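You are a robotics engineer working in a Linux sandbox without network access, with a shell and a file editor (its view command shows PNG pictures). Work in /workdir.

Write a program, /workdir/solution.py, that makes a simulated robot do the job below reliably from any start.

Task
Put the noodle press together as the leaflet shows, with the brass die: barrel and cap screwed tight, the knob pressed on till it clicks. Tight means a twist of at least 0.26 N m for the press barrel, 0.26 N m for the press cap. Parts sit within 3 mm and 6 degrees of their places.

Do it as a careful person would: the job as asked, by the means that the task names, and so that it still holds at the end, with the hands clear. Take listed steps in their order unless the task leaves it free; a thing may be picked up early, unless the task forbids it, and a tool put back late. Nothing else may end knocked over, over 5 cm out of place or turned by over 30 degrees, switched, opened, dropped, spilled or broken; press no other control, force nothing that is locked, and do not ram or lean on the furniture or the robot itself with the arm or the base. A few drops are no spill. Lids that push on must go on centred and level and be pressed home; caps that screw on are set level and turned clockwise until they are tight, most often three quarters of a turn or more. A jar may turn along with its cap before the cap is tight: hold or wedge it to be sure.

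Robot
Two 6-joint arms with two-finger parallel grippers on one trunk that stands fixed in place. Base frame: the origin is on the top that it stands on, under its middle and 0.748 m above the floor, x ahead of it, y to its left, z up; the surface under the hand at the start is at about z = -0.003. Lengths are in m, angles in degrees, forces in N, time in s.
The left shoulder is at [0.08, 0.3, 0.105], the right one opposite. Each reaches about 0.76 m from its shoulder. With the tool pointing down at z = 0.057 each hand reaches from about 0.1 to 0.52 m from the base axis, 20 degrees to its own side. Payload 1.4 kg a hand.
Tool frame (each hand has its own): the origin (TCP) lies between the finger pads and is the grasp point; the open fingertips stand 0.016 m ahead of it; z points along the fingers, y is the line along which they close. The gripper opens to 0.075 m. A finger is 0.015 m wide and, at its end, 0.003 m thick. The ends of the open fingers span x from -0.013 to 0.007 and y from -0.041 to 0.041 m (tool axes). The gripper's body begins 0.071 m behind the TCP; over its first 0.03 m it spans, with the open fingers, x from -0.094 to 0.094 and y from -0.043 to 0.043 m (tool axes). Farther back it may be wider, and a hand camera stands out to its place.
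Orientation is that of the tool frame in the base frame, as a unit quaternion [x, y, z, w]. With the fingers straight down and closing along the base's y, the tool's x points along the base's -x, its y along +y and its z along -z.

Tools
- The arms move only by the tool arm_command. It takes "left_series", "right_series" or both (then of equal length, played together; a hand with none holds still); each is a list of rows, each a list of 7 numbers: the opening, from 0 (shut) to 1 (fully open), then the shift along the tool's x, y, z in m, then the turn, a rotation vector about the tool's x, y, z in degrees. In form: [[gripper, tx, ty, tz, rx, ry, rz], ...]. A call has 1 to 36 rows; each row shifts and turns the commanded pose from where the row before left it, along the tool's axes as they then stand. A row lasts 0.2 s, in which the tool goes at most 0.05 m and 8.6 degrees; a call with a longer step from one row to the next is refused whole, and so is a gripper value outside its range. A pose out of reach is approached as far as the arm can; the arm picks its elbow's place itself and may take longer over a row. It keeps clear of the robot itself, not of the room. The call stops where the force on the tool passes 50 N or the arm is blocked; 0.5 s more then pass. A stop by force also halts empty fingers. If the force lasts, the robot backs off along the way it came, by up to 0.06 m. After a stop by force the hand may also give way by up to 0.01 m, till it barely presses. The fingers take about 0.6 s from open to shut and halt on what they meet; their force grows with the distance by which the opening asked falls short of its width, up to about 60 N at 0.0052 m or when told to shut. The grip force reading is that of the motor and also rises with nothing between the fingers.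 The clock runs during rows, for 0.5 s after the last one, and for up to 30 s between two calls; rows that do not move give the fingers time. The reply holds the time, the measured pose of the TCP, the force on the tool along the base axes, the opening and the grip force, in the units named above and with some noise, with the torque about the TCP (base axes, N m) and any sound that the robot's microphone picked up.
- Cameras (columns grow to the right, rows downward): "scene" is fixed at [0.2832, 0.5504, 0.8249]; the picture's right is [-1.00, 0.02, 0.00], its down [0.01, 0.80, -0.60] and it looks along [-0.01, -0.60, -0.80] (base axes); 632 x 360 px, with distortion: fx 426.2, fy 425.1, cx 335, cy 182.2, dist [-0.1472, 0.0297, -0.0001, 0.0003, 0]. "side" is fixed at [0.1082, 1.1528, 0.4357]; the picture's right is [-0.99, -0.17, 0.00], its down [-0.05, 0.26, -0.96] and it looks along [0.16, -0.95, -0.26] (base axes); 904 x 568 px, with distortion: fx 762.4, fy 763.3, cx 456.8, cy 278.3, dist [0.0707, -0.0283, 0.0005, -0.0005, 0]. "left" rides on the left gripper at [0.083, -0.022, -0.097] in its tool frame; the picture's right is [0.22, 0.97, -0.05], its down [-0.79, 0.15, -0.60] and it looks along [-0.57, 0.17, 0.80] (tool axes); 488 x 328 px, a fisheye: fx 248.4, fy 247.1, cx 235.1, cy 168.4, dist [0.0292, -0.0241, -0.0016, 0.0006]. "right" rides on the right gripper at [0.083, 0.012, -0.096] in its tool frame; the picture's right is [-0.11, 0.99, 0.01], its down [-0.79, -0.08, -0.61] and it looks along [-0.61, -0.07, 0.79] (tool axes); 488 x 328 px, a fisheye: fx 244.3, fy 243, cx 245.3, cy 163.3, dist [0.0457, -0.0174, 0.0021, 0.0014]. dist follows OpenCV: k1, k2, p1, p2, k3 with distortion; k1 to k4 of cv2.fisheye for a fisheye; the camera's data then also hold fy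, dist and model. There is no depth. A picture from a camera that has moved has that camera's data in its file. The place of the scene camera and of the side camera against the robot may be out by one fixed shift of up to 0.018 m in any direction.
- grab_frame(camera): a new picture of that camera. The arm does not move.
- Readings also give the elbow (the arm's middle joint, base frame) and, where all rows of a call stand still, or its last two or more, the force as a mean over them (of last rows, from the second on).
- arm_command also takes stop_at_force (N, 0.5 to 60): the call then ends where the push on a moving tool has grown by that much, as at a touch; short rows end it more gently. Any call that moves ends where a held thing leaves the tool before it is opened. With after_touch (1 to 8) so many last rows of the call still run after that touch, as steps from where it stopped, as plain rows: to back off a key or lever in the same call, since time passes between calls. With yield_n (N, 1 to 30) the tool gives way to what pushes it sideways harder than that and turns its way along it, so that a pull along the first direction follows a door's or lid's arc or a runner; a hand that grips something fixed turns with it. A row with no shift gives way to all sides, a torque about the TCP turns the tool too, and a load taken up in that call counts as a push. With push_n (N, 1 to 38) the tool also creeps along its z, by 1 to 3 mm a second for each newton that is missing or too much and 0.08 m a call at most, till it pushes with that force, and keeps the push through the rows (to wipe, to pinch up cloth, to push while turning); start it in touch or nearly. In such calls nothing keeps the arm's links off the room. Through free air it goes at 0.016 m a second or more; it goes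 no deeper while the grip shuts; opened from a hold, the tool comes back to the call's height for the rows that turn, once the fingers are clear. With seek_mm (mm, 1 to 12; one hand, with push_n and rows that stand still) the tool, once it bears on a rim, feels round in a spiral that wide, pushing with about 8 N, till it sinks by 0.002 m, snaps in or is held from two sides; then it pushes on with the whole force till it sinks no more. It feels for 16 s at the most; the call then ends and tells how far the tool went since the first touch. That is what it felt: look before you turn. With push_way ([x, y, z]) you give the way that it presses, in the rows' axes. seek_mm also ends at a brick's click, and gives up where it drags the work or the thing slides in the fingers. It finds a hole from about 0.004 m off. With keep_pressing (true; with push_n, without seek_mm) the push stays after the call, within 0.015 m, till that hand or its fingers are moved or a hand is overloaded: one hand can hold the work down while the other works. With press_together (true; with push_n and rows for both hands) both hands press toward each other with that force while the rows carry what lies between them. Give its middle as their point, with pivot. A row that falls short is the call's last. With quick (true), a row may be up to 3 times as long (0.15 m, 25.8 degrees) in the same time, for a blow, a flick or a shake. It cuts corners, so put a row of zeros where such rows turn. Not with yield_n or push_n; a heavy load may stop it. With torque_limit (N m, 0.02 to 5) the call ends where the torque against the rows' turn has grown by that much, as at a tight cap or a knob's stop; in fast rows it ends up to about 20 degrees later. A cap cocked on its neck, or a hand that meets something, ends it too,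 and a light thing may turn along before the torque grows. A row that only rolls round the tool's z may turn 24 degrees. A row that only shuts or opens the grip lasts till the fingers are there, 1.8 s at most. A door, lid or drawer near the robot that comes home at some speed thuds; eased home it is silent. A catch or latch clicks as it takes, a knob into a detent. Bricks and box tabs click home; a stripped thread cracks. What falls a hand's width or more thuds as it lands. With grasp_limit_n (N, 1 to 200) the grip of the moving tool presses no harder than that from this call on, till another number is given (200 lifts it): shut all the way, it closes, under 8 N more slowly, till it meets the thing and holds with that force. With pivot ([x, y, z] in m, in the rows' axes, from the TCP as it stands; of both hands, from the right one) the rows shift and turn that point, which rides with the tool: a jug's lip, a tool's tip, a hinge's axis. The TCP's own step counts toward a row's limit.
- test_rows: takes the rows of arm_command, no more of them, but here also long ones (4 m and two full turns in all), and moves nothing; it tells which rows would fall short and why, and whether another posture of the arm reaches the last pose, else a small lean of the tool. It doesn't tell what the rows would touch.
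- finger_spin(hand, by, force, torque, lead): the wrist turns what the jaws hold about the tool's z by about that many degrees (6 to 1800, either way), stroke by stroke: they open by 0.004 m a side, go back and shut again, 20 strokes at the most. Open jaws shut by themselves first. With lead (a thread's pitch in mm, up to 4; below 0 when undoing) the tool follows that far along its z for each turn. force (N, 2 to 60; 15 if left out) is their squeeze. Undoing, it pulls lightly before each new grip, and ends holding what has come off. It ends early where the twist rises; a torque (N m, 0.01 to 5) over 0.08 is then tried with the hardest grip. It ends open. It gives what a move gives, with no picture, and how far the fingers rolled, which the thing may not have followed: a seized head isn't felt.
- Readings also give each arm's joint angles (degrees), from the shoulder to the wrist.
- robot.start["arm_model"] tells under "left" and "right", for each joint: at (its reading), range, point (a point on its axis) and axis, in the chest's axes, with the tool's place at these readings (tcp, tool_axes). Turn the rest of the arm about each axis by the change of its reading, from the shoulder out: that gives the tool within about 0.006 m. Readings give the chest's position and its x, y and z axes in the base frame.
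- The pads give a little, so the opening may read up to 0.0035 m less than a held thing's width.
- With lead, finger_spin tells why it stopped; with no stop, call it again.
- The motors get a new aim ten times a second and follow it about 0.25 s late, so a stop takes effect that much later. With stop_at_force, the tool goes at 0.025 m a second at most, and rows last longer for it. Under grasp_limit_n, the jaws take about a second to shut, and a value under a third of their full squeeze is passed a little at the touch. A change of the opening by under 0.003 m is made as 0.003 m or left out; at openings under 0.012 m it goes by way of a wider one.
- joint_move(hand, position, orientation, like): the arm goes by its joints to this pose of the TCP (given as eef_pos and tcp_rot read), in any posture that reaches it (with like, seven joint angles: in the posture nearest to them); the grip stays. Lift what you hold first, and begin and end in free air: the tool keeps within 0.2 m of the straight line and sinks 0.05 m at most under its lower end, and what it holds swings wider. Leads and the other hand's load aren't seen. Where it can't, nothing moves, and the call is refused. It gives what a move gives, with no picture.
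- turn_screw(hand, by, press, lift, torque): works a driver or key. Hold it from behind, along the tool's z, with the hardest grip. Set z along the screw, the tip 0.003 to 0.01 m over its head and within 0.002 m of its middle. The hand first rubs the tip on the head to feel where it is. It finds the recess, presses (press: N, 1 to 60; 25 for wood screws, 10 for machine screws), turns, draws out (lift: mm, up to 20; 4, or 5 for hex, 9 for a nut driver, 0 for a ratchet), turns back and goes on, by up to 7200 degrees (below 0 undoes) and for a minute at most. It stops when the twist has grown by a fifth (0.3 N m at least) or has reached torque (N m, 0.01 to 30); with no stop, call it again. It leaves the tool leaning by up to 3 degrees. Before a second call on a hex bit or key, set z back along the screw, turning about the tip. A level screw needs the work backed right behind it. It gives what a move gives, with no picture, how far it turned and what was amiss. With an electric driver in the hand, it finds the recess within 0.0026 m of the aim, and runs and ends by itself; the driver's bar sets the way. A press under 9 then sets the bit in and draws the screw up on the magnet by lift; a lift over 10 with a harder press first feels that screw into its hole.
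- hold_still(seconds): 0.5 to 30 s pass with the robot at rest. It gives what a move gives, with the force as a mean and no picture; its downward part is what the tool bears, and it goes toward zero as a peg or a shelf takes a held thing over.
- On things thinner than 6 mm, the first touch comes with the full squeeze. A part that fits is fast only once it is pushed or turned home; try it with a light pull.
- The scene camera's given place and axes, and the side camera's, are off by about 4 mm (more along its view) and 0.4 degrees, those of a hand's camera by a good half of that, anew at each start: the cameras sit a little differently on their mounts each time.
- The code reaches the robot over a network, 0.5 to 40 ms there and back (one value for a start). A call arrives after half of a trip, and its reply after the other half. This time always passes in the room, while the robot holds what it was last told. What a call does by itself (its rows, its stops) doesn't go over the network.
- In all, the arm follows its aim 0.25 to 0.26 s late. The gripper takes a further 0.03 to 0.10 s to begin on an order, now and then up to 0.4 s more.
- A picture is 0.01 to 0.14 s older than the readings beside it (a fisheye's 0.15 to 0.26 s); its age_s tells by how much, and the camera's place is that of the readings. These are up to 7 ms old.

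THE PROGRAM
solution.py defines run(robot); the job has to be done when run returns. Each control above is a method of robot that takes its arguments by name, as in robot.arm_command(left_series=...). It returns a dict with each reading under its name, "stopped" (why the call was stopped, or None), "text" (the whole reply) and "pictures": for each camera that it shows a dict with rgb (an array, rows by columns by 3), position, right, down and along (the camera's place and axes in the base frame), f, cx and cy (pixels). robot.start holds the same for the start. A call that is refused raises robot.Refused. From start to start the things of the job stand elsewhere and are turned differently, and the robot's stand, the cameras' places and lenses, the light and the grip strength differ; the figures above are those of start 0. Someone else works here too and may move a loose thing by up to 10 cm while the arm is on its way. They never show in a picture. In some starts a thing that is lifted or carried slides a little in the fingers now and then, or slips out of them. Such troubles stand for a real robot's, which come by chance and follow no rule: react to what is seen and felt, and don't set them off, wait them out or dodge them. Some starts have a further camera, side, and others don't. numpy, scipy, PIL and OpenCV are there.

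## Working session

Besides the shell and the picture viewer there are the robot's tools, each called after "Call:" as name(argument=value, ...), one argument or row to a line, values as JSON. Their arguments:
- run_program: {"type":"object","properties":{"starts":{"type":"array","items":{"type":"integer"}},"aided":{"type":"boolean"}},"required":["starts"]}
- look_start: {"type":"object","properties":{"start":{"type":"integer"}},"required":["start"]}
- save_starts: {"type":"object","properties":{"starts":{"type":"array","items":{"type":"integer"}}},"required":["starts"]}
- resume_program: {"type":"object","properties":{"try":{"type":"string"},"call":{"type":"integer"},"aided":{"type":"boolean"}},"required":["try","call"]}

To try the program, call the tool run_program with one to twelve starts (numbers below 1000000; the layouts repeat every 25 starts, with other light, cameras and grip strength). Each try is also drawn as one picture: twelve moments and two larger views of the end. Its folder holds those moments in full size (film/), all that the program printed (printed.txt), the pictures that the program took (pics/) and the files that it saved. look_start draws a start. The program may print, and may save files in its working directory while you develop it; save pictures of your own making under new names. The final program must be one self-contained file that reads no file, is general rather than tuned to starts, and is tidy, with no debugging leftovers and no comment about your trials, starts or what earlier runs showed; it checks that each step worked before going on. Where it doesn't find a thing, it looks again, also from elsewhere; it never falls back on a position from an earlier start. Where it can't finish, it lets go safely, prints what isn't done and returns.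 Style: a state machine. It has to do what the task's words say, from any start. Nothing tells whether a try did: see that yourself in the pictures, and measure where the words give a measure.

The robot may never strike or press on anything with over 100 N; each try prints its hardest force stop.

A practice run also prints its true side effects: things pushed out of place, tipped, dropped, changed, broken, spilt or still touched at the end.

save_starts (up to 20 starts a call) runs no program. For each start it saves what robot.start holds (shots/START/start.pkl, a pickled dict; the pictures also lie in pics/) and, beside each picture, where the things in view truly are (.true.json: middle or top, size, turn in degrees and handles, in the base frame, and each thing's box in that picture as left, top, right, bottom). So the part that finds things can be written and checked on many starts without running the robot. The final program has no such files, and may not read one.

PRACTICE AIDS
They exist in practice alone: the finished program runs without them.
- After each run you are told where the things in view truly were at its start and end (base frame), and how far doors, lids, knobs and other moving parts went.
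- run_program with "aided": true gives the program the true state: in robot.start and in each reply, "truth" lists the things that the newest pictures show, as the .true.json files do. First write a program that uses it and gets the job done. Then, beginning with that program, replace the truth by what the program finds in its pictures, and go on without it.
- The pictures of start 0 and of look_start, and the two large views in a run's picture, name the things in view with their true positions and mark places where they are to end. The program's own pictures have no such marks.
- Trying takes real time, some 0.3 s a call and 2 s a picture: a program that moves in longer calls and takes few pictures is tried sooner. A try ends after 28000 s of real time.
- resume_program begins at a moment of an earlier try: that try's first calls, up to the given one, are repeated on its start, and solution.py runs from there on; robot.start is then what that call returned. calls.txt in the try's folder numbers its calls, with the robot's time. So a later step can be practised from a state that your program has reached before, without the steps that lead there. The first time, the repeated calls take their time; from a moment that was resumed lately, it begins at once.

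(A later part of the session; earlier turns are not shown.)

```bash
cd /workdir && wc -l src/* dev/* && cat src/p7_job.py
```

```text
    97 src/p0_geom.py
   118 src/p1_shapes.py
   103 src/p2_view.py
   340 src/p3_world.py
   157 src/p4_find.py
   246 src/p5_hand.py
   203 src/p6_plan.py
   478 src/p7_job.py
   126 dev/ba.py
  7357 dev/ba2.pkl
    14 dev/ba2.py
     4 dev/ed.py
    23 dev/em.py
    18 dev/err.py
    16 dev/ex1.py
    15 dev/ex2.py
   115 dev/ex3.py
    12 dev/ex4.py
    29 dev/ex_base.py
    16 dev/fing.py
    39 dev/fing2.py
    49 dev/kin.py
    29 dev/legs.py
    26 dev/log.py
    15 dev/mont.py
    36 dev/off.py
    15 dev/reach.py
   105 dev/shape_ba.py
    14 dev/show.py
    30 dev/stats.py
    15 dev/stiff.py
    19 dev/t1.py
    10 dev/t10.py
     8 dev/t11.py
    13 dev/t2.py
    31 dev/t3.py
     8 dev/t4.py
    12 dev/t5.py
    14 dev/t6.py
    13 dev/t7.py
    12 dev/t8.py
    11 dev/t9.py
    89 dev/trace.py
    70 dev/vis0.py
    20 dev/x1.py
    12 dev/zoom.py
 10202 total
# ----------------------------------------------------------------------------------- the job

class State(Enum):
    SURVEY = auto()        # look over the table and find everything
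    CHOOSE = auto()        # decide what is needed next
    SEARCH = auto()        # look for a thing that is missing
    PLAN = auto()          # look at the part from above and choose a grasp
    TAKE = auto()
    SET_DOWN = auto()      # stand the part on a tray again
    CARRY = auto()         # bring it to the press
    INSERT = auto()
    RELEASE = auto()
    CHECK = auto()         # see how the part sits on the press
    SCREW = auto()         # the barrel or the cap, till it is tight
    PRESS = auto()         # the knob, till it clicks
    FINISH = auto()
    END = auto()


# Where a hand looks from: heading from its arm's foot (degrees, outward), distance, lean (degrees).
PARK = (55, 0.2, 18)
SWEEPS = ([(0, 0.28, 16), (-25, 0.36, 22), (-45, 0.27, 15), (-60, 0.16, 18), (-20, 0.16, 18), (20, 0.16, 18), PARK],
          [(-15, 0.24, 15), (-40, 0.4, 24), (-62, 0.25, 16), (-40, 0.12, 20), (0, 0.12, 20), (80, 0.2, 18), PARK])
PECKS = np.array([(0, 0), (-1.5, 0), (1.5, 0), (-3, 0), (3, 0), (0, 1.5), (0, -1.5)]) * MM    # ahead, aside
SLIDE_DOUBT = np.r_[4 * MM, 0.5 * MM, 4 * MM, 1.5 * DEG, 7 * DEG, 1.5 * DEG]    # of a part in the fingers
NUDGE_DOUBT = np.r_[8 * MM, 8 * MM, 0, 0, 0, 12 * DEG]                          # of a thing on the table
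STUCK_DOUBT = np.r_[2 * MM, 2 * MM, 10 * MM, 5 * DEG, 5 * DEG, 0]               # of a part short of its seat
SEATED_DOUBT = np.r_[0.5 * MM, 0.5 * MM, 2 * MM, 0.4 * DEG, 0.4 * DEG, 0]
SNUG_TWIST, TIGHT_TWIST = 0.22, 0.52     # N m as read, which takes in some 0.1 of the joints' friction
RELAY_COST = 4.5
MOST_TROUBLES = 10                       # with one part


class Job:
    """The state machine.  Each state is a method that returns the next one or raises Trouble,
    after which CHOOSE decides afresh from what the hand holds and what is known."""

    def __init__(self, robot):
        self.robot, start = robot, robot.start
        arms = {side: Arm(start["arm_model"][side], np.array(start["chest position"])) for side in SIDES}
        self.world = World({side: inverse(arms[side].tool) @ camera_frame(start["pictures"][side]) for side in SIDES})
        self.hands = [Hand(robot, side, arms[side], self.world) for side in SIDES]
        self.planner = Planner(self.world)
        self.hand = self.hands[0]      # the one at work
        self.todo = list(PARTS)
        self.fastened = set()
        self.troubles = 0
        self.grasp = None              # with which the part is taken
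        self.leave = None              # with which it can be set down
        self.onward = None             # the state that deals with it while it is held

    @property
    def name(self):
        """The part whose turn it is."""
        return self.todo[0]

    @property
    def part(self):
        return PARTS[self.name]

    def run(self):
        state = State.SURVEY
        while state is not State.END:
            try:
                state = getattr(self, state.name.lower())()
            except (Trouble, self.robot.Refused) as trouble:
                print(f"{state.name}: {trouble}")
                if isinstance(trouble, Lost):
                    self.forget(trouble.name)
                elif self.onward is State.CARRY:
                    self.onward = State.SET_DOWN
                self.troubles += 1
                state = State.CHOOSE if self.troubles < MOST_TROUBLES + 4 else State.END
        print(f"Not done: {', '.join(self.todo)}." if self.todo else "The press is together.")

    # Looking

    def forget(self, name):
        riders = self.world.carried_by("stand") if name == "stand" else []
        top = max([SHAPES[name].height] + [PARTS[rider].rest + SHAPES[rider].height for rider in riders])
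        x, y = self.world.pose(name, self.hand.posture)[:2, 3]
        self.planner.missing[name] = (x, y, 0.12, self.world.table + top * self.world.size)
        self.planner.shunned.clear()
        del self.world.things[name]

    def look(self):
        """A picture, with the fingers or what they hold fitted to it."""
        world, view = self.world, self.hand.look()
        if self.hand.gap > 0.072:
            world.fit(view, ["fingers"])
        for name in world.carried_by(self.hand.side):
            slides = np.outer([0.012, 0.024, 0.036], -UP @ self.hand.pose[:3, :3])
            seen = world.track(view, [name], SLIDE_DOUBT, slides) >= PLAINLY
            slid = norm(world.value(name)[:3]) > 0.01 or norm(world.value(name)[3:]) > 12 * DEG
            if self.onward is State.CARRY and (slid or not seen):
                raise Trouble(f"the {name} has slid in the fingers")
        return view

    def look_at(self, name):
        """Makes sure where a thing is.  The press is fitted as a whole, or else without its newest part."""
        view, choices = self.look(), [[name]]
        press = ["stand"] + self.world.carried_by("stand")
        if name in press:
            choices = [press, [other for other in press if other != self.name]]
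        if all(self.world.track(view, names, NUDGE_DOUBT) < PLAINLY for names in choices):
            raise Lost(choices[0][0])
        return view

    def look_round(self):
        """Makes sure where the part is, and that its neighbours have stayed where they were."""
        world, view = self.world, self.look_at(self.name)
        for other in world.carried_by("table") if self.troubles < MOST_TROUBLES / 2 else []:
            if (other in self.todo[1:] and norm(world.position(other) - world.position(self.name)) < 0.22
                    and world.outline(view, [other]).share > 0.7 and world.track(view, [other], NUDGE_DOUBT) < 0.35):
                raise Lost(other)
        return view

    def go(self, pose, **options):
        self.hand.move(*self.planner.route(self.hand, self.planner.raised(self.hand, pose)), rest=2, **options)
        self.hand.catch_up()

    def post(self, outward, distance, lean):
        toward = outward * DEG * np.sign(self.hand.arm.foot[1])
        return self.planner.vantage(self.hand, self.hand.arm.foot + distance * heading(toward), toward, lean * DEG)

    def vantages(self, place):
        """Poses from which the hand looks down at a place from several sides."""
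        poses = [self.planner.vantage(self.hand, place - 0.1 * heading(toward), toward, 16 * DEG)
                 for toward in self.hand.bearing(place) + np.array([0, 35, -35]) * DEG]
        return [pose for pose in poses if pose is not None]

    def park(self):
        pose = self.post(*PARK)
        if pose is None:
            raise Trouble(f"the {self.hand.side} hand has no room to stand aside")
        self.go(pose)

    def use(self, hand):
        """Only one hand at a time is over the work."""
        if hand is not self.hand:
            self.park()
            self.hand = hand

    def nearest(self, place):
        return min(self.hands, key=lambda hand: hand.distance(place))

    def views_from(self, poses):
        views = []
        for pose in poses:
            if pose is not None:
                self.go(pose)
                views.append(self.look())
        return views

    def views_of(self, place):
        if self.hand.distance(place) > 0.55:
            self.use(self.nearest(place))
        return self.views_from(self.vantages(place))

    def sweep(self, posts):
        views = []
        for hand in sorted(self.hands, key=lambda hand: hand is not self.hand):
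            self.use(hand)
            views += self.views_from([self.post(*post) for post in posts])
        return views

    # Handling

    def upright(self, foot, toward, share=1.0):
        """The tool's pose that has the held part's foot at a place, and that share of its tilt undone."""
        place, axes = self.world.place(self.name), leaning(toward, self.grasp.lean)
        axes = rotation(share * turn_between(axes @ place[:3, 2], UP)) @ axes
        return frame(foot - axes @ place[:3, 3], axes)

    def over(self, height, swing=0.0, offset=(0, 0), guide=None):
        """The tool's pose that has the held part at a height on the press, in line with its guide."""
        foot, guide = self.planner.on_press(height), guide or self.part.guide
        foot[:2] = transform(self.world.pose(guide), UP * SHAPES[guide].height)[:2]
        toward = self.hand.bearing(foot) + swing
        return self.upright(foot + rotation(UP * toward) @ [*offset, 0], toward)

    def held_foot(self):
        return self.world.place(self.name)[:3, 3]

    def height(self):
        """Of the part's foot on the press, as in PARTS."""
        return (self.world.pose(self.name, self.hand.posture)[2, 3] - self.world.table) / self.world.size

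    def after_touch(self):
        """A touch may have shifted the press, and the part in the fingers."""
        self.world.loosen("stand", NUDGE_DOUBT / 4)
        for name in self.world.carried_by(self.hand.side):
            self.world.loosen(name, SLIDE_DOUBT / 6)

    def close(self, force):
        self.hand.grip(0, force)
        if abs(self.hand.gap - self.part.width * self.world.size) > 2.5 * MM:
            raise Trouble(f"the fingers have missed the {self.name}")

    def let_go(self, opening):
        """Stops pressing before the fingers open, or they would drag the work along."""
        self.hand.follow([self.hand.pose] * 3)
        if opening > self.hand.gap + 0.02:
            self.hand.grip(self.hand.gap + 0.012)
        self.hand.grip(opening)

    def step_back(self):
        hand = self.hand
        away = self.planner.raised(hand, stand_off(shifted(hand.pose, -0.015 * UP)))
        hand.move(shifted(hand.pose, 0.012 * UP), away, step=0.015)
        hand.grip(Hand.OPEN)

    def twist(self, axis):
        """The torque against a clockwise turn about an upright axis through this point."""
        return (self.hand.moment + np.cross(self.hand.position - axis, self.hand.force))[2]

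    def around(self, swing, lift=0.0):
        """The tool round the part on the press, swung about its axis."""
        foot = self.world.position(self.name)
        return replace(self.grasp, toward=self.hand.bearing(foot) + swing).pose(foot + lift * UP)

    def grip_on_press(self, swing, force):
        now = wrapped(facing(self.hand.pose) - facing(self.around(0)))
        self.hand.move(*[self.around(angle, 0.012) for angle in np.linspace(now, swing, 8)], rest=2)
        self.look_at(self.name)
        self.hand.settle(self.around(swing))
        self.close(force)

    def stroke(self, widest, step, push, most):
        """Swings back, grips the part and turns it clockwise, at most till the twist is that much;
        returns the twist.  The push holds the stand fast on the table."""
        hand = self.hand
        swings = [swing for swing in np.arange(-widest, widest + DEG, 5 * DEG)
                  if all(hand.reaches(self.around(swing, lift), 5 * DEG) for lift in (0, 0.016))]
        if len(swings) < 4:
            raise Trouble(f"the hand has no room to turn the {self.name}")
        self.grip_on_press(swings[-1], 35 + push)
        span = swings[-1] - swings[0]
        start, axis, load = hand.goal, self.world.position(self.name), np.r_[-push * UP, 0, 0, 0]
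        self.after_touch()
        self.world.loosen(self.name, SEATED_DOUBT / 3)
        hand.follow([start] * 3, load=load)
        for angle in np.linspace(0, span, round(span / step) + 1)[1:]:
            hand.move(turned_about(start, axis, -angle * UP), load=load, rest=0)
            twist = self.twist(axis)
            if twist > most - 0.04:
                hand.follow([hand.goal], load=load, rest=3)
                twist = (twist + self.twist(axis)) / 2
                if twist > most:
                    break
        self.let_go(Hand.OPEN)
        return twist

    # The states

    def survey(self):
        for hand in self.hands:
            toward = hand.bearing(hand.position)
            hand.move(frame(hand.arm.foot + 0.3 * heading(toward) + 0.2 * UP, leaning(toward, 16 * DEG)))
        views = self.sweep(SWEEPS[0])
        for name in ("stand", "barrel", "piston", "cap", "knob", "die"):
            find(self.world, views, name)
        return State.CHOOSE

    def choose(self):
        world = self.world
        holding = any(world.carried_by(side) for side in SIDES)
        if holding:
            self.use(self.grasp.hand)
            if self.onward is not State.CARRY:
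                return self.onward
        elif self.hand.opening < Hand.OPEN:
            self.let_go(self.grasp.opening)
            self.step_back()
        if not self.todo or self.troubles >= MOST_TROUBLES:
            return State.SET_DOWN if holding else State.FINISH
        if self.planner.missing or "stand" not in world.things or self.name not in world.things:
            return State.SEARCH
        if holding:
            return State.CARRY
        return State.CHECK if self.name in world.carried_by("stand") else State.PLAN

    def search(self):
        """Looks where the thing was, then all over the table, then round each of the other things."""
        world, missing = self.world, self.planner.missing
        name = next(name for name in ("stand", *missing, self.name) if name not in world.things)
        near = np.r_[missing[name][:2], 0] if name in missing else None
        found = near is not None and find(world, self.views_of(near), name, near)
        if not found and name in ("stand", self.name):
            views = chain(map(self.sweep, SWEEPS), map(self.views_of, map(world.position, world.carried_by("table"))))
            if not any(find(world, some, name, near) for some in views):
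                self.troubles += MOST_TROUBLES // 2
                raise Trouble(f"the {name} is nowhere to be seen")
        missing.pop(name, None)
        return State.CHOOSE

    def plan(self):
        """A part that is awkward to take to the press is first set down at a better place."""
        world, planner, name = self.world, self.planner, self.name
        for other in world.carried_by("table"):
            world.loosen(other, NUDGE_DOUBT / 8)
        likely = planner.grasp_for_press(self.hands, name)
        self.use(likely.hand if likely and likely.cost < RELAY_COST else self.nearest(world.position(name)))
        for pose in self.vantages(world.position(name))[:1]:
            self.go(pose)
        ground = Ground(world, self.look_round(), world.position(name))
        planner.bumps = ground.bumps() if self.troubles < MOST_TROUBLES / 2 else []
        grasp = planner.grasp_for_press(self.hands, name)
        relay = planner.relay(self.hands, name, ground.bare_spots(0.04))
        if relay and (not grasp or relay[0].cost + RELAY_COST * (1 + self.troubles / 3) < grasp.cost):
            self.grasp, self.leave, self.onward = *relay, State.SET_DOWN
        elif grasp:
            self.grasp, self.onward = grasp, State.CARRY
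            self.leave = grasp if name in world.carried_by("table") else self.leave
        else:
            raise Trouble(f"no hand gets at the {name}")
        return State.TAKE

    def take(self):
        world, name, grasp, hand = self.world, self.name, self.grasp, self.grasp.hand
        self.use(hand)
        self.planner.shunned.append(grasp.toward)
        self.go(stand_off(grasp.pose(world.position(name))))
        self.look_round()
        hand.move(stand_off(grasp.pose(world.position(name)), 0.6), step=0.015, rest=2)
        self.look_round()
        hand.grip(grasp.opening)
        hand.settle(shifted(grasp.pose(world.position(name)), 0.011 * UP))
        self.look_round()
        pose = grasp.pose(world.position(name))
        if hand.lower(pose, step=1.6 * MM) and hand.position[2] > pose[2, 3] + 4 * MM:
            raise Trouble(f"the fingers meet something beside the {name}")
        self.close(30)
        self.planner.shunned.clear()
        place = inverse(hand.pose) @ world.pose(name)
        tilt = np.arctan2(place[0, 2], place[2, 2])
        world.put(name, hand.side, frame(place[:3, 3] * [1, 0, 1], rotation([0, tilt, 0])), SLIDE_DOUBT / 3)
        hand.move(shifted(hand.pose, 0.025 * UP), step=0.01, rest=2)
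        self.look()
        return State.CHOOSE

    def set_down(self):
        """The last part of the way is by touch, as the part may hang lower than it seems."""
        hand, name, spot = self.hand, self.name, self.leave.foot

        def above(height):
            for share in (1, 0.7, 0.4, 0):
                pose = self.upright(spot, self.leave.toward, share)
                if hand.reaches(pose) and self.planner.clearance(hand, [pose]) > 0:
                    break
            return shifted(pose, height * UP)

        if norm(difference(above(0.025), hand.pose) * np.repeat([1, 0.2], 3)) > 0.04:
            self.go(above(0.05), step=0.015)
            self.look()
            hand.settle(above(0.03), self.held_foot())
        hand.lower(above(-0.01), self.held_foot(), step=2 * MM)
        self.world.put(name, "table", frame(spot - self.world.table * UP), [3 * MM, 3 * MM, 0.3 * MM, 0, 0, 0])
        self.let_go(self.leave.opening)
        self.step_back()
        self.troubles += 0.5
        return State.CHOOSE

    def carry(self):
        """Ends with looks from two sides, as one picture tells distance poorly."""
        above = self.over(self.part.mouth + 0.022)
        self.go(shifted(above, -0.07 * heading(facing(above))), step=0.02)
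        self.look_at("stand")
        for swing in (-35 * DEG, 35 * DEG):
            poses = (self.over(self.part.mouth + 0.018, share * swing) for share in (1, 0.6))
            for pose in [pose for pose in poses if self.hand.reaches(pose)][:1]:
                self.hand.move(pose, step=0.02, rest=2)
                self.look_at("stand")
        return State.INSERT

    def insert(self):
        """Where the part meets a rim it is lifted and tried again a little to one side."""
        hand, part = self.hand, self.part
        for offset in PECKS:
            hand.settle(self.over(part.mouth + 6 * MM, offset=offset), self.held_foot())
            self.look_at("stand")
            touched = hand.lower(self.over(part.inside - 0.012, offset=offset), self.held_foot())
            self.after_touch()
            if self.height() < part.inside:
                break
        else:
            raise Trouble(f"the {self.name} does not go on")
        self.onward = State.RELEASE
        if not touched or self.height() > part.rest + 0.01:
            bottom = self.over(part.rest - 6 * MM, offset=offset, guide="stand")
            hand.lower(bottom, self.held_foot(), step=3 * MM, give=6 * MM)
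        return State.RELEASE

    def release(self):
        self.world.put(self.name, "stand", frame(UP * self.part.rest), SEATED_DOUBT)
        self.after_touch()
        self.let_go(Hand.OPEN)
        self.step_back()
        return State.CHECK

    def check(self):
        """What looks amiss is looked at from two more sides before it counts."""
        world, name, part = self.world, self.name, self.part
        self.use(self.nearest(world.position(name)))
        self.grasp = self.planner.grasp_on_press(self.hand, name)
        before = world.saved()
        for swing in np.array([0, 30, -30]) * DEG:
            world.restore(before)
            if swing or norm(self.hand.position - world.position(name)) > 0.18:
                self.go(stand_off(self.around(swing)))
            seen = world.track(self.look_at(name), [name], STUCK_DOUBT) > 0.4
            resting = world.pose(name)[2, 2] > np.cos(3.5 * DEG) and self.height() < part.rest + 3 * MM
            if seen and resting:
                break
        if name == "knob" and any(hand.clicked for hand in self.hands):
            self.fastened.add(name)
        if name not in self.fastened:
            if not seen:
                raise Lost(name, "is not on the press")
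            if not resting:
                print(f"CHECK: the {name} sits askew and is put on anew")
                self.troubles += 1
                return State.PLAN
            if part.firm_hold:
                return State.PRESS if name == "knob" else State.SCREW
        elif self.height() > part.seat + 3 * MM:
            self.fastened.remove(name)
            raise Trouble(f"the {name} is fast short of its seat")
        world.loosen("piston", SEATED_DOUBT / 2)
        self.todo.pop(0)
        self.troubles = 0
        for hand in self.hands:
            hand.clicked = False
        return State.CHOOSE

    def screw(self):
        """Long strokes run the thread down; a slow one with a fresh grip makes it tight.
        If the stand turns along before that, the next stroke pushes harder."""
        twist, push = 0.0, 28
        for _ in range(24):
            if twist < SNUG_TWIST:
                twist = self.stroke(60 * DEG, 12 * DEG, 12, SNUG_TWIST)
                continue
            twist = self.stroke(15 * DEG, 3 * DEG, push, TIGHT_TWIST)
            if twist > TIGHT_TWIST - 0.06:
                self.fastened.add(self.name)
                break
            push = min(push + 6, 40)
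        self.step_back()
        if self.name not in self.fastened:
            raise Trouble(f"the {self.name} does not get tight")
        return State.CHECK

    def press(self):
        """Pushes a little ahead, too: that spares the wrist."""
        hand = self.hand
        self.grip_on_press(0, 60)
        self.after_touch()
        pose, way = hand.pose, 0.1 * heading(facing(hand.pose)) - UP
        for force in range(10, 65, 5):
            hand.follow([pose] * 2, load=np.r_[force * way, 0, 0, 0], rest=2)
            if hand.clicked or hand.force[2] > 42:
                break
        hand.follow([pose] * 4)
        self.let_go(Hand.OPEN)
        self.step_back()
        if not hand.clicked:
            self.troubles += 2
            raise Trouble("the knob does not click")
        return State.CHECK

    def finish(self):
        self.park()
        return State.END


def run(robot):
    Job(robot).run()
```

```bash
cd /workdir && cat src/p6_plan.py
```

```text
# ---------------------------------------------------------------------------------- planning

class Part:
    """How a part is held and where it goes, given in mm and degrees."""

    def __init__(self, width, holds, leans, mouth, inside, rest, seat, guide="stand", firm_hold=None):
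        self.width = width * MM                # between the fingers
        self.holds = np.array(holds) * MM      # heights of the fingertips over its foot, the best first
        self.leans = np.array(leans) * DEG     # of the fingers, the best first
        self.firm_hold = firm_hold and firm_hold * MM    # the hold for fastening it, if it is fastened
        self.guide = guide                     # what it goes into or over
        # Heights of its foot on the press:
        self.mouth = mouth * MM                # where it meets its guide
        self.inside = inside * MM              # from where on it can only go on to its place
        self.rest = rest * MM                  # where it rests by its own weight
        self.seat = seat * MM                  # where it is home


PARTS = {
    "die": Part(42.3, [1.5], [12, 18, 24, 30, 36, 41], 96.7, 98.5, 92, 92),
    "barrel": Part(46.9, [35, 60], [20, 26, 32, 38, 44, 50], 99, 95, 92.3, 86.3, firm_hold=35),
    "piston": Part(9.1, [84, 70, 56], [36, 42, 48, 54], 180, 173, 100, 100, "barrel"),
    "cap": Part(55.4, [1.5], [26, 30, 34, 38, 41], 228.5, 210, 175.7, 169.7, "piston", firm_hold=-2),
    "knob": Part(43.3, [13], [32, 36, 40, 44, 47], 228.5, 221, 216, 215, "piston", firm_hold=13),
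}
FINGERTIPS = np.array([(4, 0, 17.6), (-6.2, 0, 16.3)]) * MM
GRIPPER_BALLS = np.array([(-60, 25, -92, 33), (-60, -25, -92, 33), (-12, 25, -88, 28), (-12, -25, -88, 28),
                          (40, 0, -100, 22), (-44, 0, -140, 40), (-44, 0, -195, 48), (-44, 0, -245, 48)]) * MM
FINGER_BALLS = np.array([(-1, 2, 11, 6), (-8, 4, -8, 14), (-20, 12, -35, 26)]) * MM
# As the left hand meets them: the robot's middle, the foot of its own arm, and the other arm when parked.
ROBOT_POSTS = np.array([(0, 0, 0.05, 1), (0.06, 0.3, 0.06, 0.15), (0.06, -0.3, 0.08, 0.42), (0.02, -0.25, 0.08, 0.42)])


def holding_pose(foot, hold, toward, lean):
    """The tool round a part, its fingertips that high over the ground under the part."""
    axes = leaning(toward, lean)
    pinch = axes @ [-1 * MM, 0, 12 * MM if hold < 5 * MM else 4 * MM]
    return frame(foot - pinch * [1, 1, 0] + (hold - (FINGERTIPS @ axes[2]).min()) * UP, axes)


def facing(pose):
    """The heading of a tool whose closing line is about level."""
    return bearing(np.cross(pose[:3, 1], UP))


def stand_off(pose, share=1.0):
    """A pose clear of the part that this pose would hold, with the part in full view."""
    return shifted(pose, share * (0.05 * UP - 0.06 * heading(facing(pose))))


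@dataclass
class Grasp:
    hand: Hand
    foot: np.ndarray       # of the part, as planned
    hold: float
    toward: float
    lean: float
    opening: float         # of the fingers as they come down
    cost: float

    def pose(self, foot):
        return holding_pose(foot, self.hold, self.toward, self.lean)


def stretch(hand, place):
    """The cost of working far out."""
    return max(0, hand.distance(place) - 0.48) / 0.02


def cheapest(grasps):
    return min(grasps, key=lambda grasp: grasp.cost, default=None)


class Planner:
    """Finds poses and ways that the arms reach and that keep clear of the things."""

    def __init__(self, world):
        self.world = world
        self.missing = {}      # for a lost thing, the post that it is likely to be in
        self.bumps = []        # of the ground round the part that is to be taken
        self.shunned = []      # headings from which the fingers have missed that part

    def _posts(self, hand, but):
        """Upright cylinders round all that stands about: x, y, radius, top."""
        world = self.world
        posts = [*ROBOT_POSTS * [1, np.sign(hand.arm.foot[1]), 1, 1], *self.missing.values()]
        posts += [(x, y, 3 * MM, world.table + TRAY_RIM) for x, y, _ in self.bumps]
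        for name in world.standing():
            if name != but:
                x, y, z = world.position(name)
                corners = [(0.086, 0.01), (0.072, 0.08), (0.033, 0.083), (0.024, 0.09)] if name == "stand" \
                    else SHAPES[name].solids[0].corners
                posts += [(x, y, r * world.size, z + h * world.size) for r, h in corners if r * h > 0]
        return np.array(posts)

    def clearance(self, hand, poses, but=None, gap=None):
        """The least distance that a hand, with what it holds, keeps from things in these poses."""
        fingers = FINGER_BALLS + [0, (gap or hand.gap) / 2, 0, 0]
        body = [*GRIPPER_BALLS, (*self.world.mount(hand.side)[:3, 3], 24 * MM)]
        balls = [*body, *fingers, *(fingers * [1, -1, 1, 1])]
        for name in self.world.carried_by(hand.side):
            balls.append((*transform(self.world.place(name), 0.012 * UP), SHAPES[name].radius))
        balls, posts = np.array(balls), self._posts(hand, but)
        centres = np.array([transform(pose, balls[:, :3]) for pose in poses])[:, :, None]
        beside = norm(centres[..., :2] - posts[:, :2], axis=-1) - posts[:, 2]
        above = centres[..., 2] - posts[:, 3]
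        from_posts = np.hypot(np.maximum(beside, 0), np.maximum(above, 0)) - balls[:, 3:]
        from_table = centres[:, :len(body), 0, 2] - balls[:len(body), 3] - self.world.table - TRAY_FLOOR
        return min(from_posts.min(), 2 * from_table.min())

    @staticmethod
    def raised(hand, pose, height=0.0):
        """The nearest pose within reach at that height or more: drawn in, or leaning more."""
        inward = -heading(hand.bearing(pose[:3, 3]))
        pose = shifted(pose, max(0, height - pose[2, 3]) * UP)
        changes = [(back, lean) for back in (0, 3, 6, 10, 15, -3, -6, -10) for lean in (0, 8, 16, 24, 32)]
        for back, lean in sorted(changes, key=lambda change: 3 * abs(change[0]) + change[1]):
            other = moved(pose, np.r_[0.01 * back * inward, np.cross(UP, inward) * lean * DEG])
            if hand.reaches(other):
                return other
        return pose

    def route(self, hand, goal):
        """Poses that lead to the goal over whatever stands between."""
        start, routes = hand.pose, []
        wanted = min(0.035, self.clearance(hand, [start, goal]) - 2 * MM)
        lowest = max(start[2, 3], goal[2, 3])
        for height in [lowest, *np.arange(lowest + 0.03, 0.36, 0.03)]:
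            stops = [start, self.raised(hand, start, height), self.raised(hand, goal, height), goal]
            across = self.clearance(hand, hand.line(*stops[1:3], 0.015))
            ends = self.clearance(hand, hand.line(*stops[:2], 0.015) + hand.line(*stops[2:], 0.015))
            routes.append((min(across - 0.035, ends - wanted, 0), stops[1:]))
            if routes[-1][0] == 0:
                break
        return max(routes, key=lambda route: round(route[0], 3))[1]

    def vantage(self, hand, place, toward, lean):
        """The lowest clear pose over a place from which a hand overlooks the table; or None."""
        for height in np.arange(0.2, 0.36, 0.03):
            pose = self.raised(hand, frame(place * [1, 1, 0], leaning(toward, lean)), height)
            if hand.reaches(pose) and self.clearance(hand, [pose]) > 0.02:
                return pose
        return None

    def on_press(self, height):
        return self.world.position("stand") + height * self.world.size * UP

    def grasp(self, hand, name, foot, hold, lean):
        """The best grasp of a part at a place with this hold and lean; or None."""
        opening = PARTS[name].width * self.world.size + 0.012 if hold < TRAY_RIM else Hand.OPEN
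        grasps = []
        for swing in sorted(np.arange(-90, 91, 15) * DEG, key=abs):
            toward = hand.bearing(foot) + swing
            pose = holding_pose(foot, hold, toward, lean)
            poses = [pose, shifted(pose, 0.03 * UP), stand_off(pose)]
            room = self.clearance(hand, poses, but=name, gap=opening)
            if room > 0 and all(hand.reaches(p, 4 * DEG) for p in poses):
                cramped = max(0, 0.02 - room) / 0.004
                cramped += 5 * sum(abs(wrapped(toward - other)) < 25 * DEG for other in self.shunned)
                cost = cramped + abs(swing) / (30 * DEG) + stretch(hand, foot)
                grasps.append(Grasp(hand, foot, hold, toward, lean, opening, cost))
                if not cramped:
                    break
        return cheapest(grasps)

    def delivers(self, hand, name, hold, lean):
        """Whether a hand that holds a part so can bring it over its place on the press."""
        foot = self.on_press(PARTS[name].mouth + 0.015)
        return hand.reaches(holding_pose(foot, hold, hand.bearing(foot), lean - 2 * DEG), 4 * DEG)

    def grasp_for_press(self, hands, name):
        """The best grasp with which a part goes straight to the press; or None."""
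        part, grasps = PARTS[name], []
        for hand, (i, hold), (j, lean) in product(hands, enumerate(part.holds), enumerate(part.leans)):
            if self.delivers(hand, name, hold, lean):
                grasp = self.grasp(hand, name, self.world.position(name), hold, lean)
                if grasp:
                    grasps.append(replace(grasp, cost=grasp.cost + 2.5 * i + j + stretch(hand, self.on_press(0))))
        return cheapest(grasps)

    def grasp_on_press(self, hand, name):
        """The grasp with which a hand works on a part that is on the press."""
        part, foot = PARTS[name], self.world.position(name)
        lean = next((lean for lean in part.leans if self.delivers(hand, name, part.holds[0], lean)), part.leans[-1])
        return Grasp(hand, foot, part.firm_hold or part.holds[0], hand.bearing(foot), lean, Hand.OPEN, 0.0)

    def relay(self, hands, name, spots):
        """Grasps for taking a part and for leaving it on one of the spots, where the hand that is
        nearest to the press gets at it well; or None."""
        hold, foot = PARTS[name].holds[0], self.world.position(name)
        giver, taker = (min(hands, key=lambda hand: hand.distance(place)) for place in (foot, self.on_press(0)))
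        spots = [spot for spot in spots
                 if norm(spot - foot) > 0.04 and taker.distance(spot) < max(0.5, taker.distance(foot) - 0.03)]
        spots.sort(key=lambda spot: abs(taker.distance(spot) - 0.38))
        for lean in np.array([20, 8, 32]) * DEG:
            take = self.grasp(giver, name, foot, hold, lean)
            for spot in spots[:200:20] if take else []:
                leave = self.grasp(giver, name, spot, hold, lean)
                if leave:
                    return take, leave
        return None
```

```bash
cd /workdir && cat src/p5_hand.py
```

```text
# -------------------------------------------------------------------------------------- arms

class Trouble(Exception):
    """A step did not work."""


class Lost(Trouble):
    """A thing is not where it was."""

    def __init__(self, name, how="is not where it was"):
        super().__init__(f"the {name} {how}")
        self.name = name


class Arm:
    """The kinematics of one arm, from the robot's own model."""
    USED = [0, 1, 3, 4, 5, 6]
    LINK_WEIGHTS = np.array([14.0, 10.0, 4.4, 3.9, 6.9])
    MARGIN = 2.5 * DEG

    def __init__(self, model, chest):
        self.rest = np.array(model["at"])[self.USED] * DEG
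        self.low, self.high = np.array(model["range"])[self.USED].T * DEG
        self.points = np.array(model["point"])[self.USED] + chest
        self.axes = np.array(model["axis"])[self.USED]
        self.axes /= norm(self.axes, axis=1, keepdims=True)
        self.tool = frame(np.add(model["tcp"], chest), rotation(rotation_vector(np.array(model["tool_axes"]).T)))
        self.foot = self.points[0] * [1, 1, 0]

    def forward(self, joints):
        """The tool's pose, its Jacobian and the places of the joints."""
        link, axes, points = np.eye(4), np.zeros((6, 3)), np.zeros((6, 3))
        for i, angle in enumerate(joints - self.rest):
            axes[i], points[i] = link[:3, :3] @ self.axes[i], transform(link, self.points[i])
            turn = rotation(self.axes[i] * angle)
            link = link @ frame(self.points[i] - turn @ self.points[i], turn)
        pose = link @ self.tool
        return pose, np.vstack([np.cross(axes, pose[:3, 3] - points).T, axes.T]), points

    def posture(self, joints, way):
        pose, jacobian, points = self.forward(joints)
        masses = np.array([points[1:3].mean(0), points[2:4].mean(0), points[4], points[5],
                           transform(pose, [-0.04, 0, -0.09])])
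        carried = self.LINK_WEIGHTS * (np.arange(5) >= np.arange(6)[:, None] - 1)
        levers = carried @ masses - carried.sum(1, keepdims=True) * points
        return Posture(pose, joints, jacobian, (np.cross(UP, levers) * jacobian[3:].T).sum(1), way)

    def solve(self, pose, joints=None, margin=MARGIN):
        """Joint angles that give the pose, or None."""
        if joints is None:
            joints = np.array([0, 15, 85, 55, 90, 0]) * DEG
            joints[0] = bearing(pose[:3, 3] - self.foot) * self.axes[0, 2]
        low = np.maximum(self.low + margin, [-np.inf, -np.inf, 22 * DEG + 2 * margin, -np.inf, -np.inf, -np.inf])
        scale = np.repeat([1, 0.2], 3)
        for _ in range(25):
            reached, jacobian, _ = self.forward(joints)
            miss, jacobian = difference(pose, reached) * scale, jacobian * scale[:, None]
            if norm(miss) < 0.02 * MM:
                return joints
            damping = (1e-6 + 0.02 * miss @ miss) * np.eye(6)
            step = jacobian.T @ np.linalg.solve(jacobian @ jacobian.T + damping, miss)
            joints = np.clip(joints + step / max(1, 2 * np.abs(step).max()), low, self.high - margin)
        return None


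def camera_frame(picture):
    axes = np.array([picture["right"], picture["down"], picture["along"]], float).T
    return frame(picture["position"], rotation(rotation_vector(axes)))


class Hand:
    """Moves one arm.  All poses given to it are true ones: it allows for the estimated errors of
    the readings, for how far the arm trails and, when asked to push, for the joints' softness."""
    OPEN = 0.075
    STIFFNESS = np.array([350, 400, 350, 12, 10, 10.0])    # N m a radian
    MOST_BEND = 25 * DEG                                    # of a joint; with more, the arm counts as blocked

    def __init__(self, robot, side, arm, world):
        self.robot, self.side, self.arm, self.world = robot, side, arm, world
        self.opening = self.OPEN
        self.way = np.zeros(6)
        self.trim = np.zeros(6)
        self.load = np.zeros(6)
        self.clicked = False
        self._read(robot.start)
        self.aim = self.posture.joints
        self.command = self.posture.pose

    def _read(self, reply):
        side = self.side
        pose = frame(reply[side + "_eef_pos"], Rotation.from_quat(reply[side + "_tcp_rot"]).as_matrix())
        joints = np.array(reply[side + "_joint angles"])[Arm.USED] * DEG
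        reached, jacobian, _ = self.arm.forward(joints)
        miss = difference(pose, reached) * np.repeat([1, 0.4], 3)
        self.posture = self.arm.posture(joints + np.linalg.lstsq(jacobian, miss, rcond=0.01)[0], self.way)
        self.gap = reply[side + "_finger_gap"]
        self.force = np.array(reply[side + "_force"])
        self.moment = np.array(reply[side + "_moment"])
        self.clicked |= any(sound in str(reply.get("heard")) for sound in ("click", "snap"))

    @property
    def pose(self):
        return self.world.tool(self.side, self.posture)

    @property
    def position(self):
        return self.pose[:3, 3]

    @property
    def goal(self):
        """The pose that the tool was last sent to."""
        return self.world.tool(self.side, self.arm.posture(self.aim, self.way))

    def bearing(self, point):
        return bearing(point - self.arm.foot)

    def distance(self, point):
        return norm((point - self.arm.foot)[:2])

    def joints_for(self, pose, near=None, margin=Arm.MARGIN):
        """Joint readings at which the tool truly has this pose, or None."""
        joints = self.arm.solve(pose, margin=-3 * DEG) if near is None else near
        for limit in (-3 * DEG, margin):
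            if joints is None:
                break
            error = self.world.tool_error(self.side, self.arm.posture(joints, self.way))
            joints = self.arm.solve(moved(pose, -error), joints, limit)
        return joints

    def reaches(self, pose, margin=Arm.MARGIN):
        return self.joints_for(pose, margin=margin) is not None

    def _send(self, commands, **options):
        """Plays commanded poses as rows."""
        rows = []
        for command in commands:
            step = difference(command, self.command)
            count = int(max(norm(step[:3]) / 0.048, norm(step[3:]) / (8.4 * DEG))) + 1
            for _ in range(count):
                back = self.command[:3, :3].T
                rows.append(np.r_[self.opening / self.OPEN, back @ step[:3] / count,
                                  back @ step[3:] / count / DEG].tolist())
                self.command = moved(self.command, step / count)
        for first in range(0, len(rows), 36):
            reply = self.robot.arm_command(**{self.side + "_series": rows[first:first + 36]}, **options)
            self._read(reply)
            stopped = reply["stopped"] or "".join(line for line in reply["text"].splitlines() if "out of reach" in line)
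            if stopped:
                self.aim, self.load = self.posture.joints, np.zeros(6)
                self.command = self.posture.pose if reply["stopped"] else moved(self.posture.pose, self.trim)
            for name in self.world.carried_by(self.side):
                if self.gap < 3 * MM or "left the tool" in stopped:
                    raise Lost(name, "has slipped out of the fingers")
            if stopped:
                raise Trouble(stopped)

    def _drive(self, path, load=np.zeros(6), rest=1):
        """Follows joint angles, one set a row, while the force and torque that the tool
        is to exert change evenly to load."""
        commands = []
        for i, joints in enumerate(path):
            self.way = np.clip(self.way + (joints - self.aim) / (0.3 * DEG), -1, 1)
            self.aim = joints
            exerted = self.load + (load - self.load) * (i + 1) / len(path)
            bend = self.arm.forward(joints)[1].T @ exerted / self.STIFFNESS
            room = np.where(bend > 0, self.arm.high - joints, joints - self.arm.low) - 2 * DEG
            bend /= max(1, *np.abs(bend) / np.clip(room, 0.1 * DEG, self.MOST_BEND))
            commands.append(moved(self.arm.forward(joints + bend)[0], self.trim))
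        self.load = load
        self._send(commands + commands[-1:] * rest)

    def follow(self, poses, **options):
        path = [self.aim]
        for pose in poses:
            joints = self.joints_for(pose, path[-1])
            if joints is not None:
                path.append(joints)
            elif pose is poses[-1]:
                raise Trouble(f"the {self.side} hand cannot reach its goal")
        self._drive(path[1:], **options)

    def line(self, start, end, step):
        """Poses from start to end; long ways curve round the foot of the arm."""
        swing = wrapped(self.bearing(end[:3, 3]) - self.bearing(start[:3, 3]))
        rest = difference(turned_about(end, self.arm.foot, -swing * UP), start)
        length = norm(rest[:3]) + abs(swing) * self.distance(end[:3, 3])
        count = int(max(length / step, norm(difference(end, start)[3:]) / (3.5 * step))) + 1
        return [turned_about(moved(start, rest * share), self.arm.foot, swing * share * UP)
                for share in np.arange(1, count + 1) / count]

    def move(self, *poses, step=0.035, **options):
        """Goes through the poses, at most step a row."""
        starts = (self.goal, *poses)
        self.follow([p for start, end in zip(starts, poses) for p in self.line(start, end, step)], **options)

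    def catch_up(self):
        """In free air: makes up for it if the tool has come to rest far from its goal."""
        miss = difference(self.goal, self.pose)
        if norm(miss[:3]) > 10 * MM or norm(miss[3:]) > 3 * DEG:
            self.trim += miss
            self.follow([self.goal], rest=2)

    def _steps_down(self, pose, point, step):
        """Goes down to the pose, steering a point of the tool onto its plumb line.
        Yields after each step how far that point has stayed behind."""
        height = max(0, self.goal[2, 3] - pose[2, 3])
        for left in np.linspace(height, 0, int(height / step) + 2)[1:]:
            goal = shifted(pose, left * UP)
            self.follow([goal], rest=0)
            miss = transform(goal, point) - transform(self.pose, point)
            yield -miss[2]
            self.trim[:2] += np.clip(0.5 * miss[:2], -MM, MM)

    def settle(self, pose, point=np.zeros(3)):
        """Comes down to a pose in free air, learning how far the arm trails on that way."""
        self.move(shifted(pose, 14 * MM * UP), shifted(pose, 6 * MM * UP), step=0.012)
        miss = difference(self.goal, self.pose)
        if miss[2] < -12 * MM:
            raise Trouble(f"something holds up the {self.side} hand")
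        self.trim += miss
        for lag in self._steps_down(pose, point, 1.6 * MM):
            self.trim[2] -= np.clip(0.4 * lag, -0.7 * MM, 0.7 * MM)

    def lower(self, pose, point=np.zeros(3), step=1.3 * MM, give=3.5 * MM):
        """Goes on down to the pose, unless something holds it back by about give; tells if so."""
        unloaded = self.force[2]
        for lag in self._steps_down(pose, point, step):
            if lag > give or lag > 0.35 * give and self.force[2] > unloaded + 1.3 * give / MM:
                return True
            if lag < 0.3 * MM:
                unloaded = max(unloaded, self.force[2])
        return False

    def grip(self, opening, force=200):
        self.opening = float(np.clip(opening, 0, self.OPEN))
        self._send([self.command] * 3, grasp_limit_n=force)

    def look(self):
        picture = self.robot.grab_frame(camera=self.side)["pictures"][self.side]
        self.posture = self.arm.posture(self.posture.joints, self.way)
        self.posture.pose = camera_frame(picture) @ inverse(self.world.mounts[self.side])
        view = View(picture, self.side, self.posture, self.world.mount(self.side), self.gap)
        self.world.begin(view)
        return view
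```

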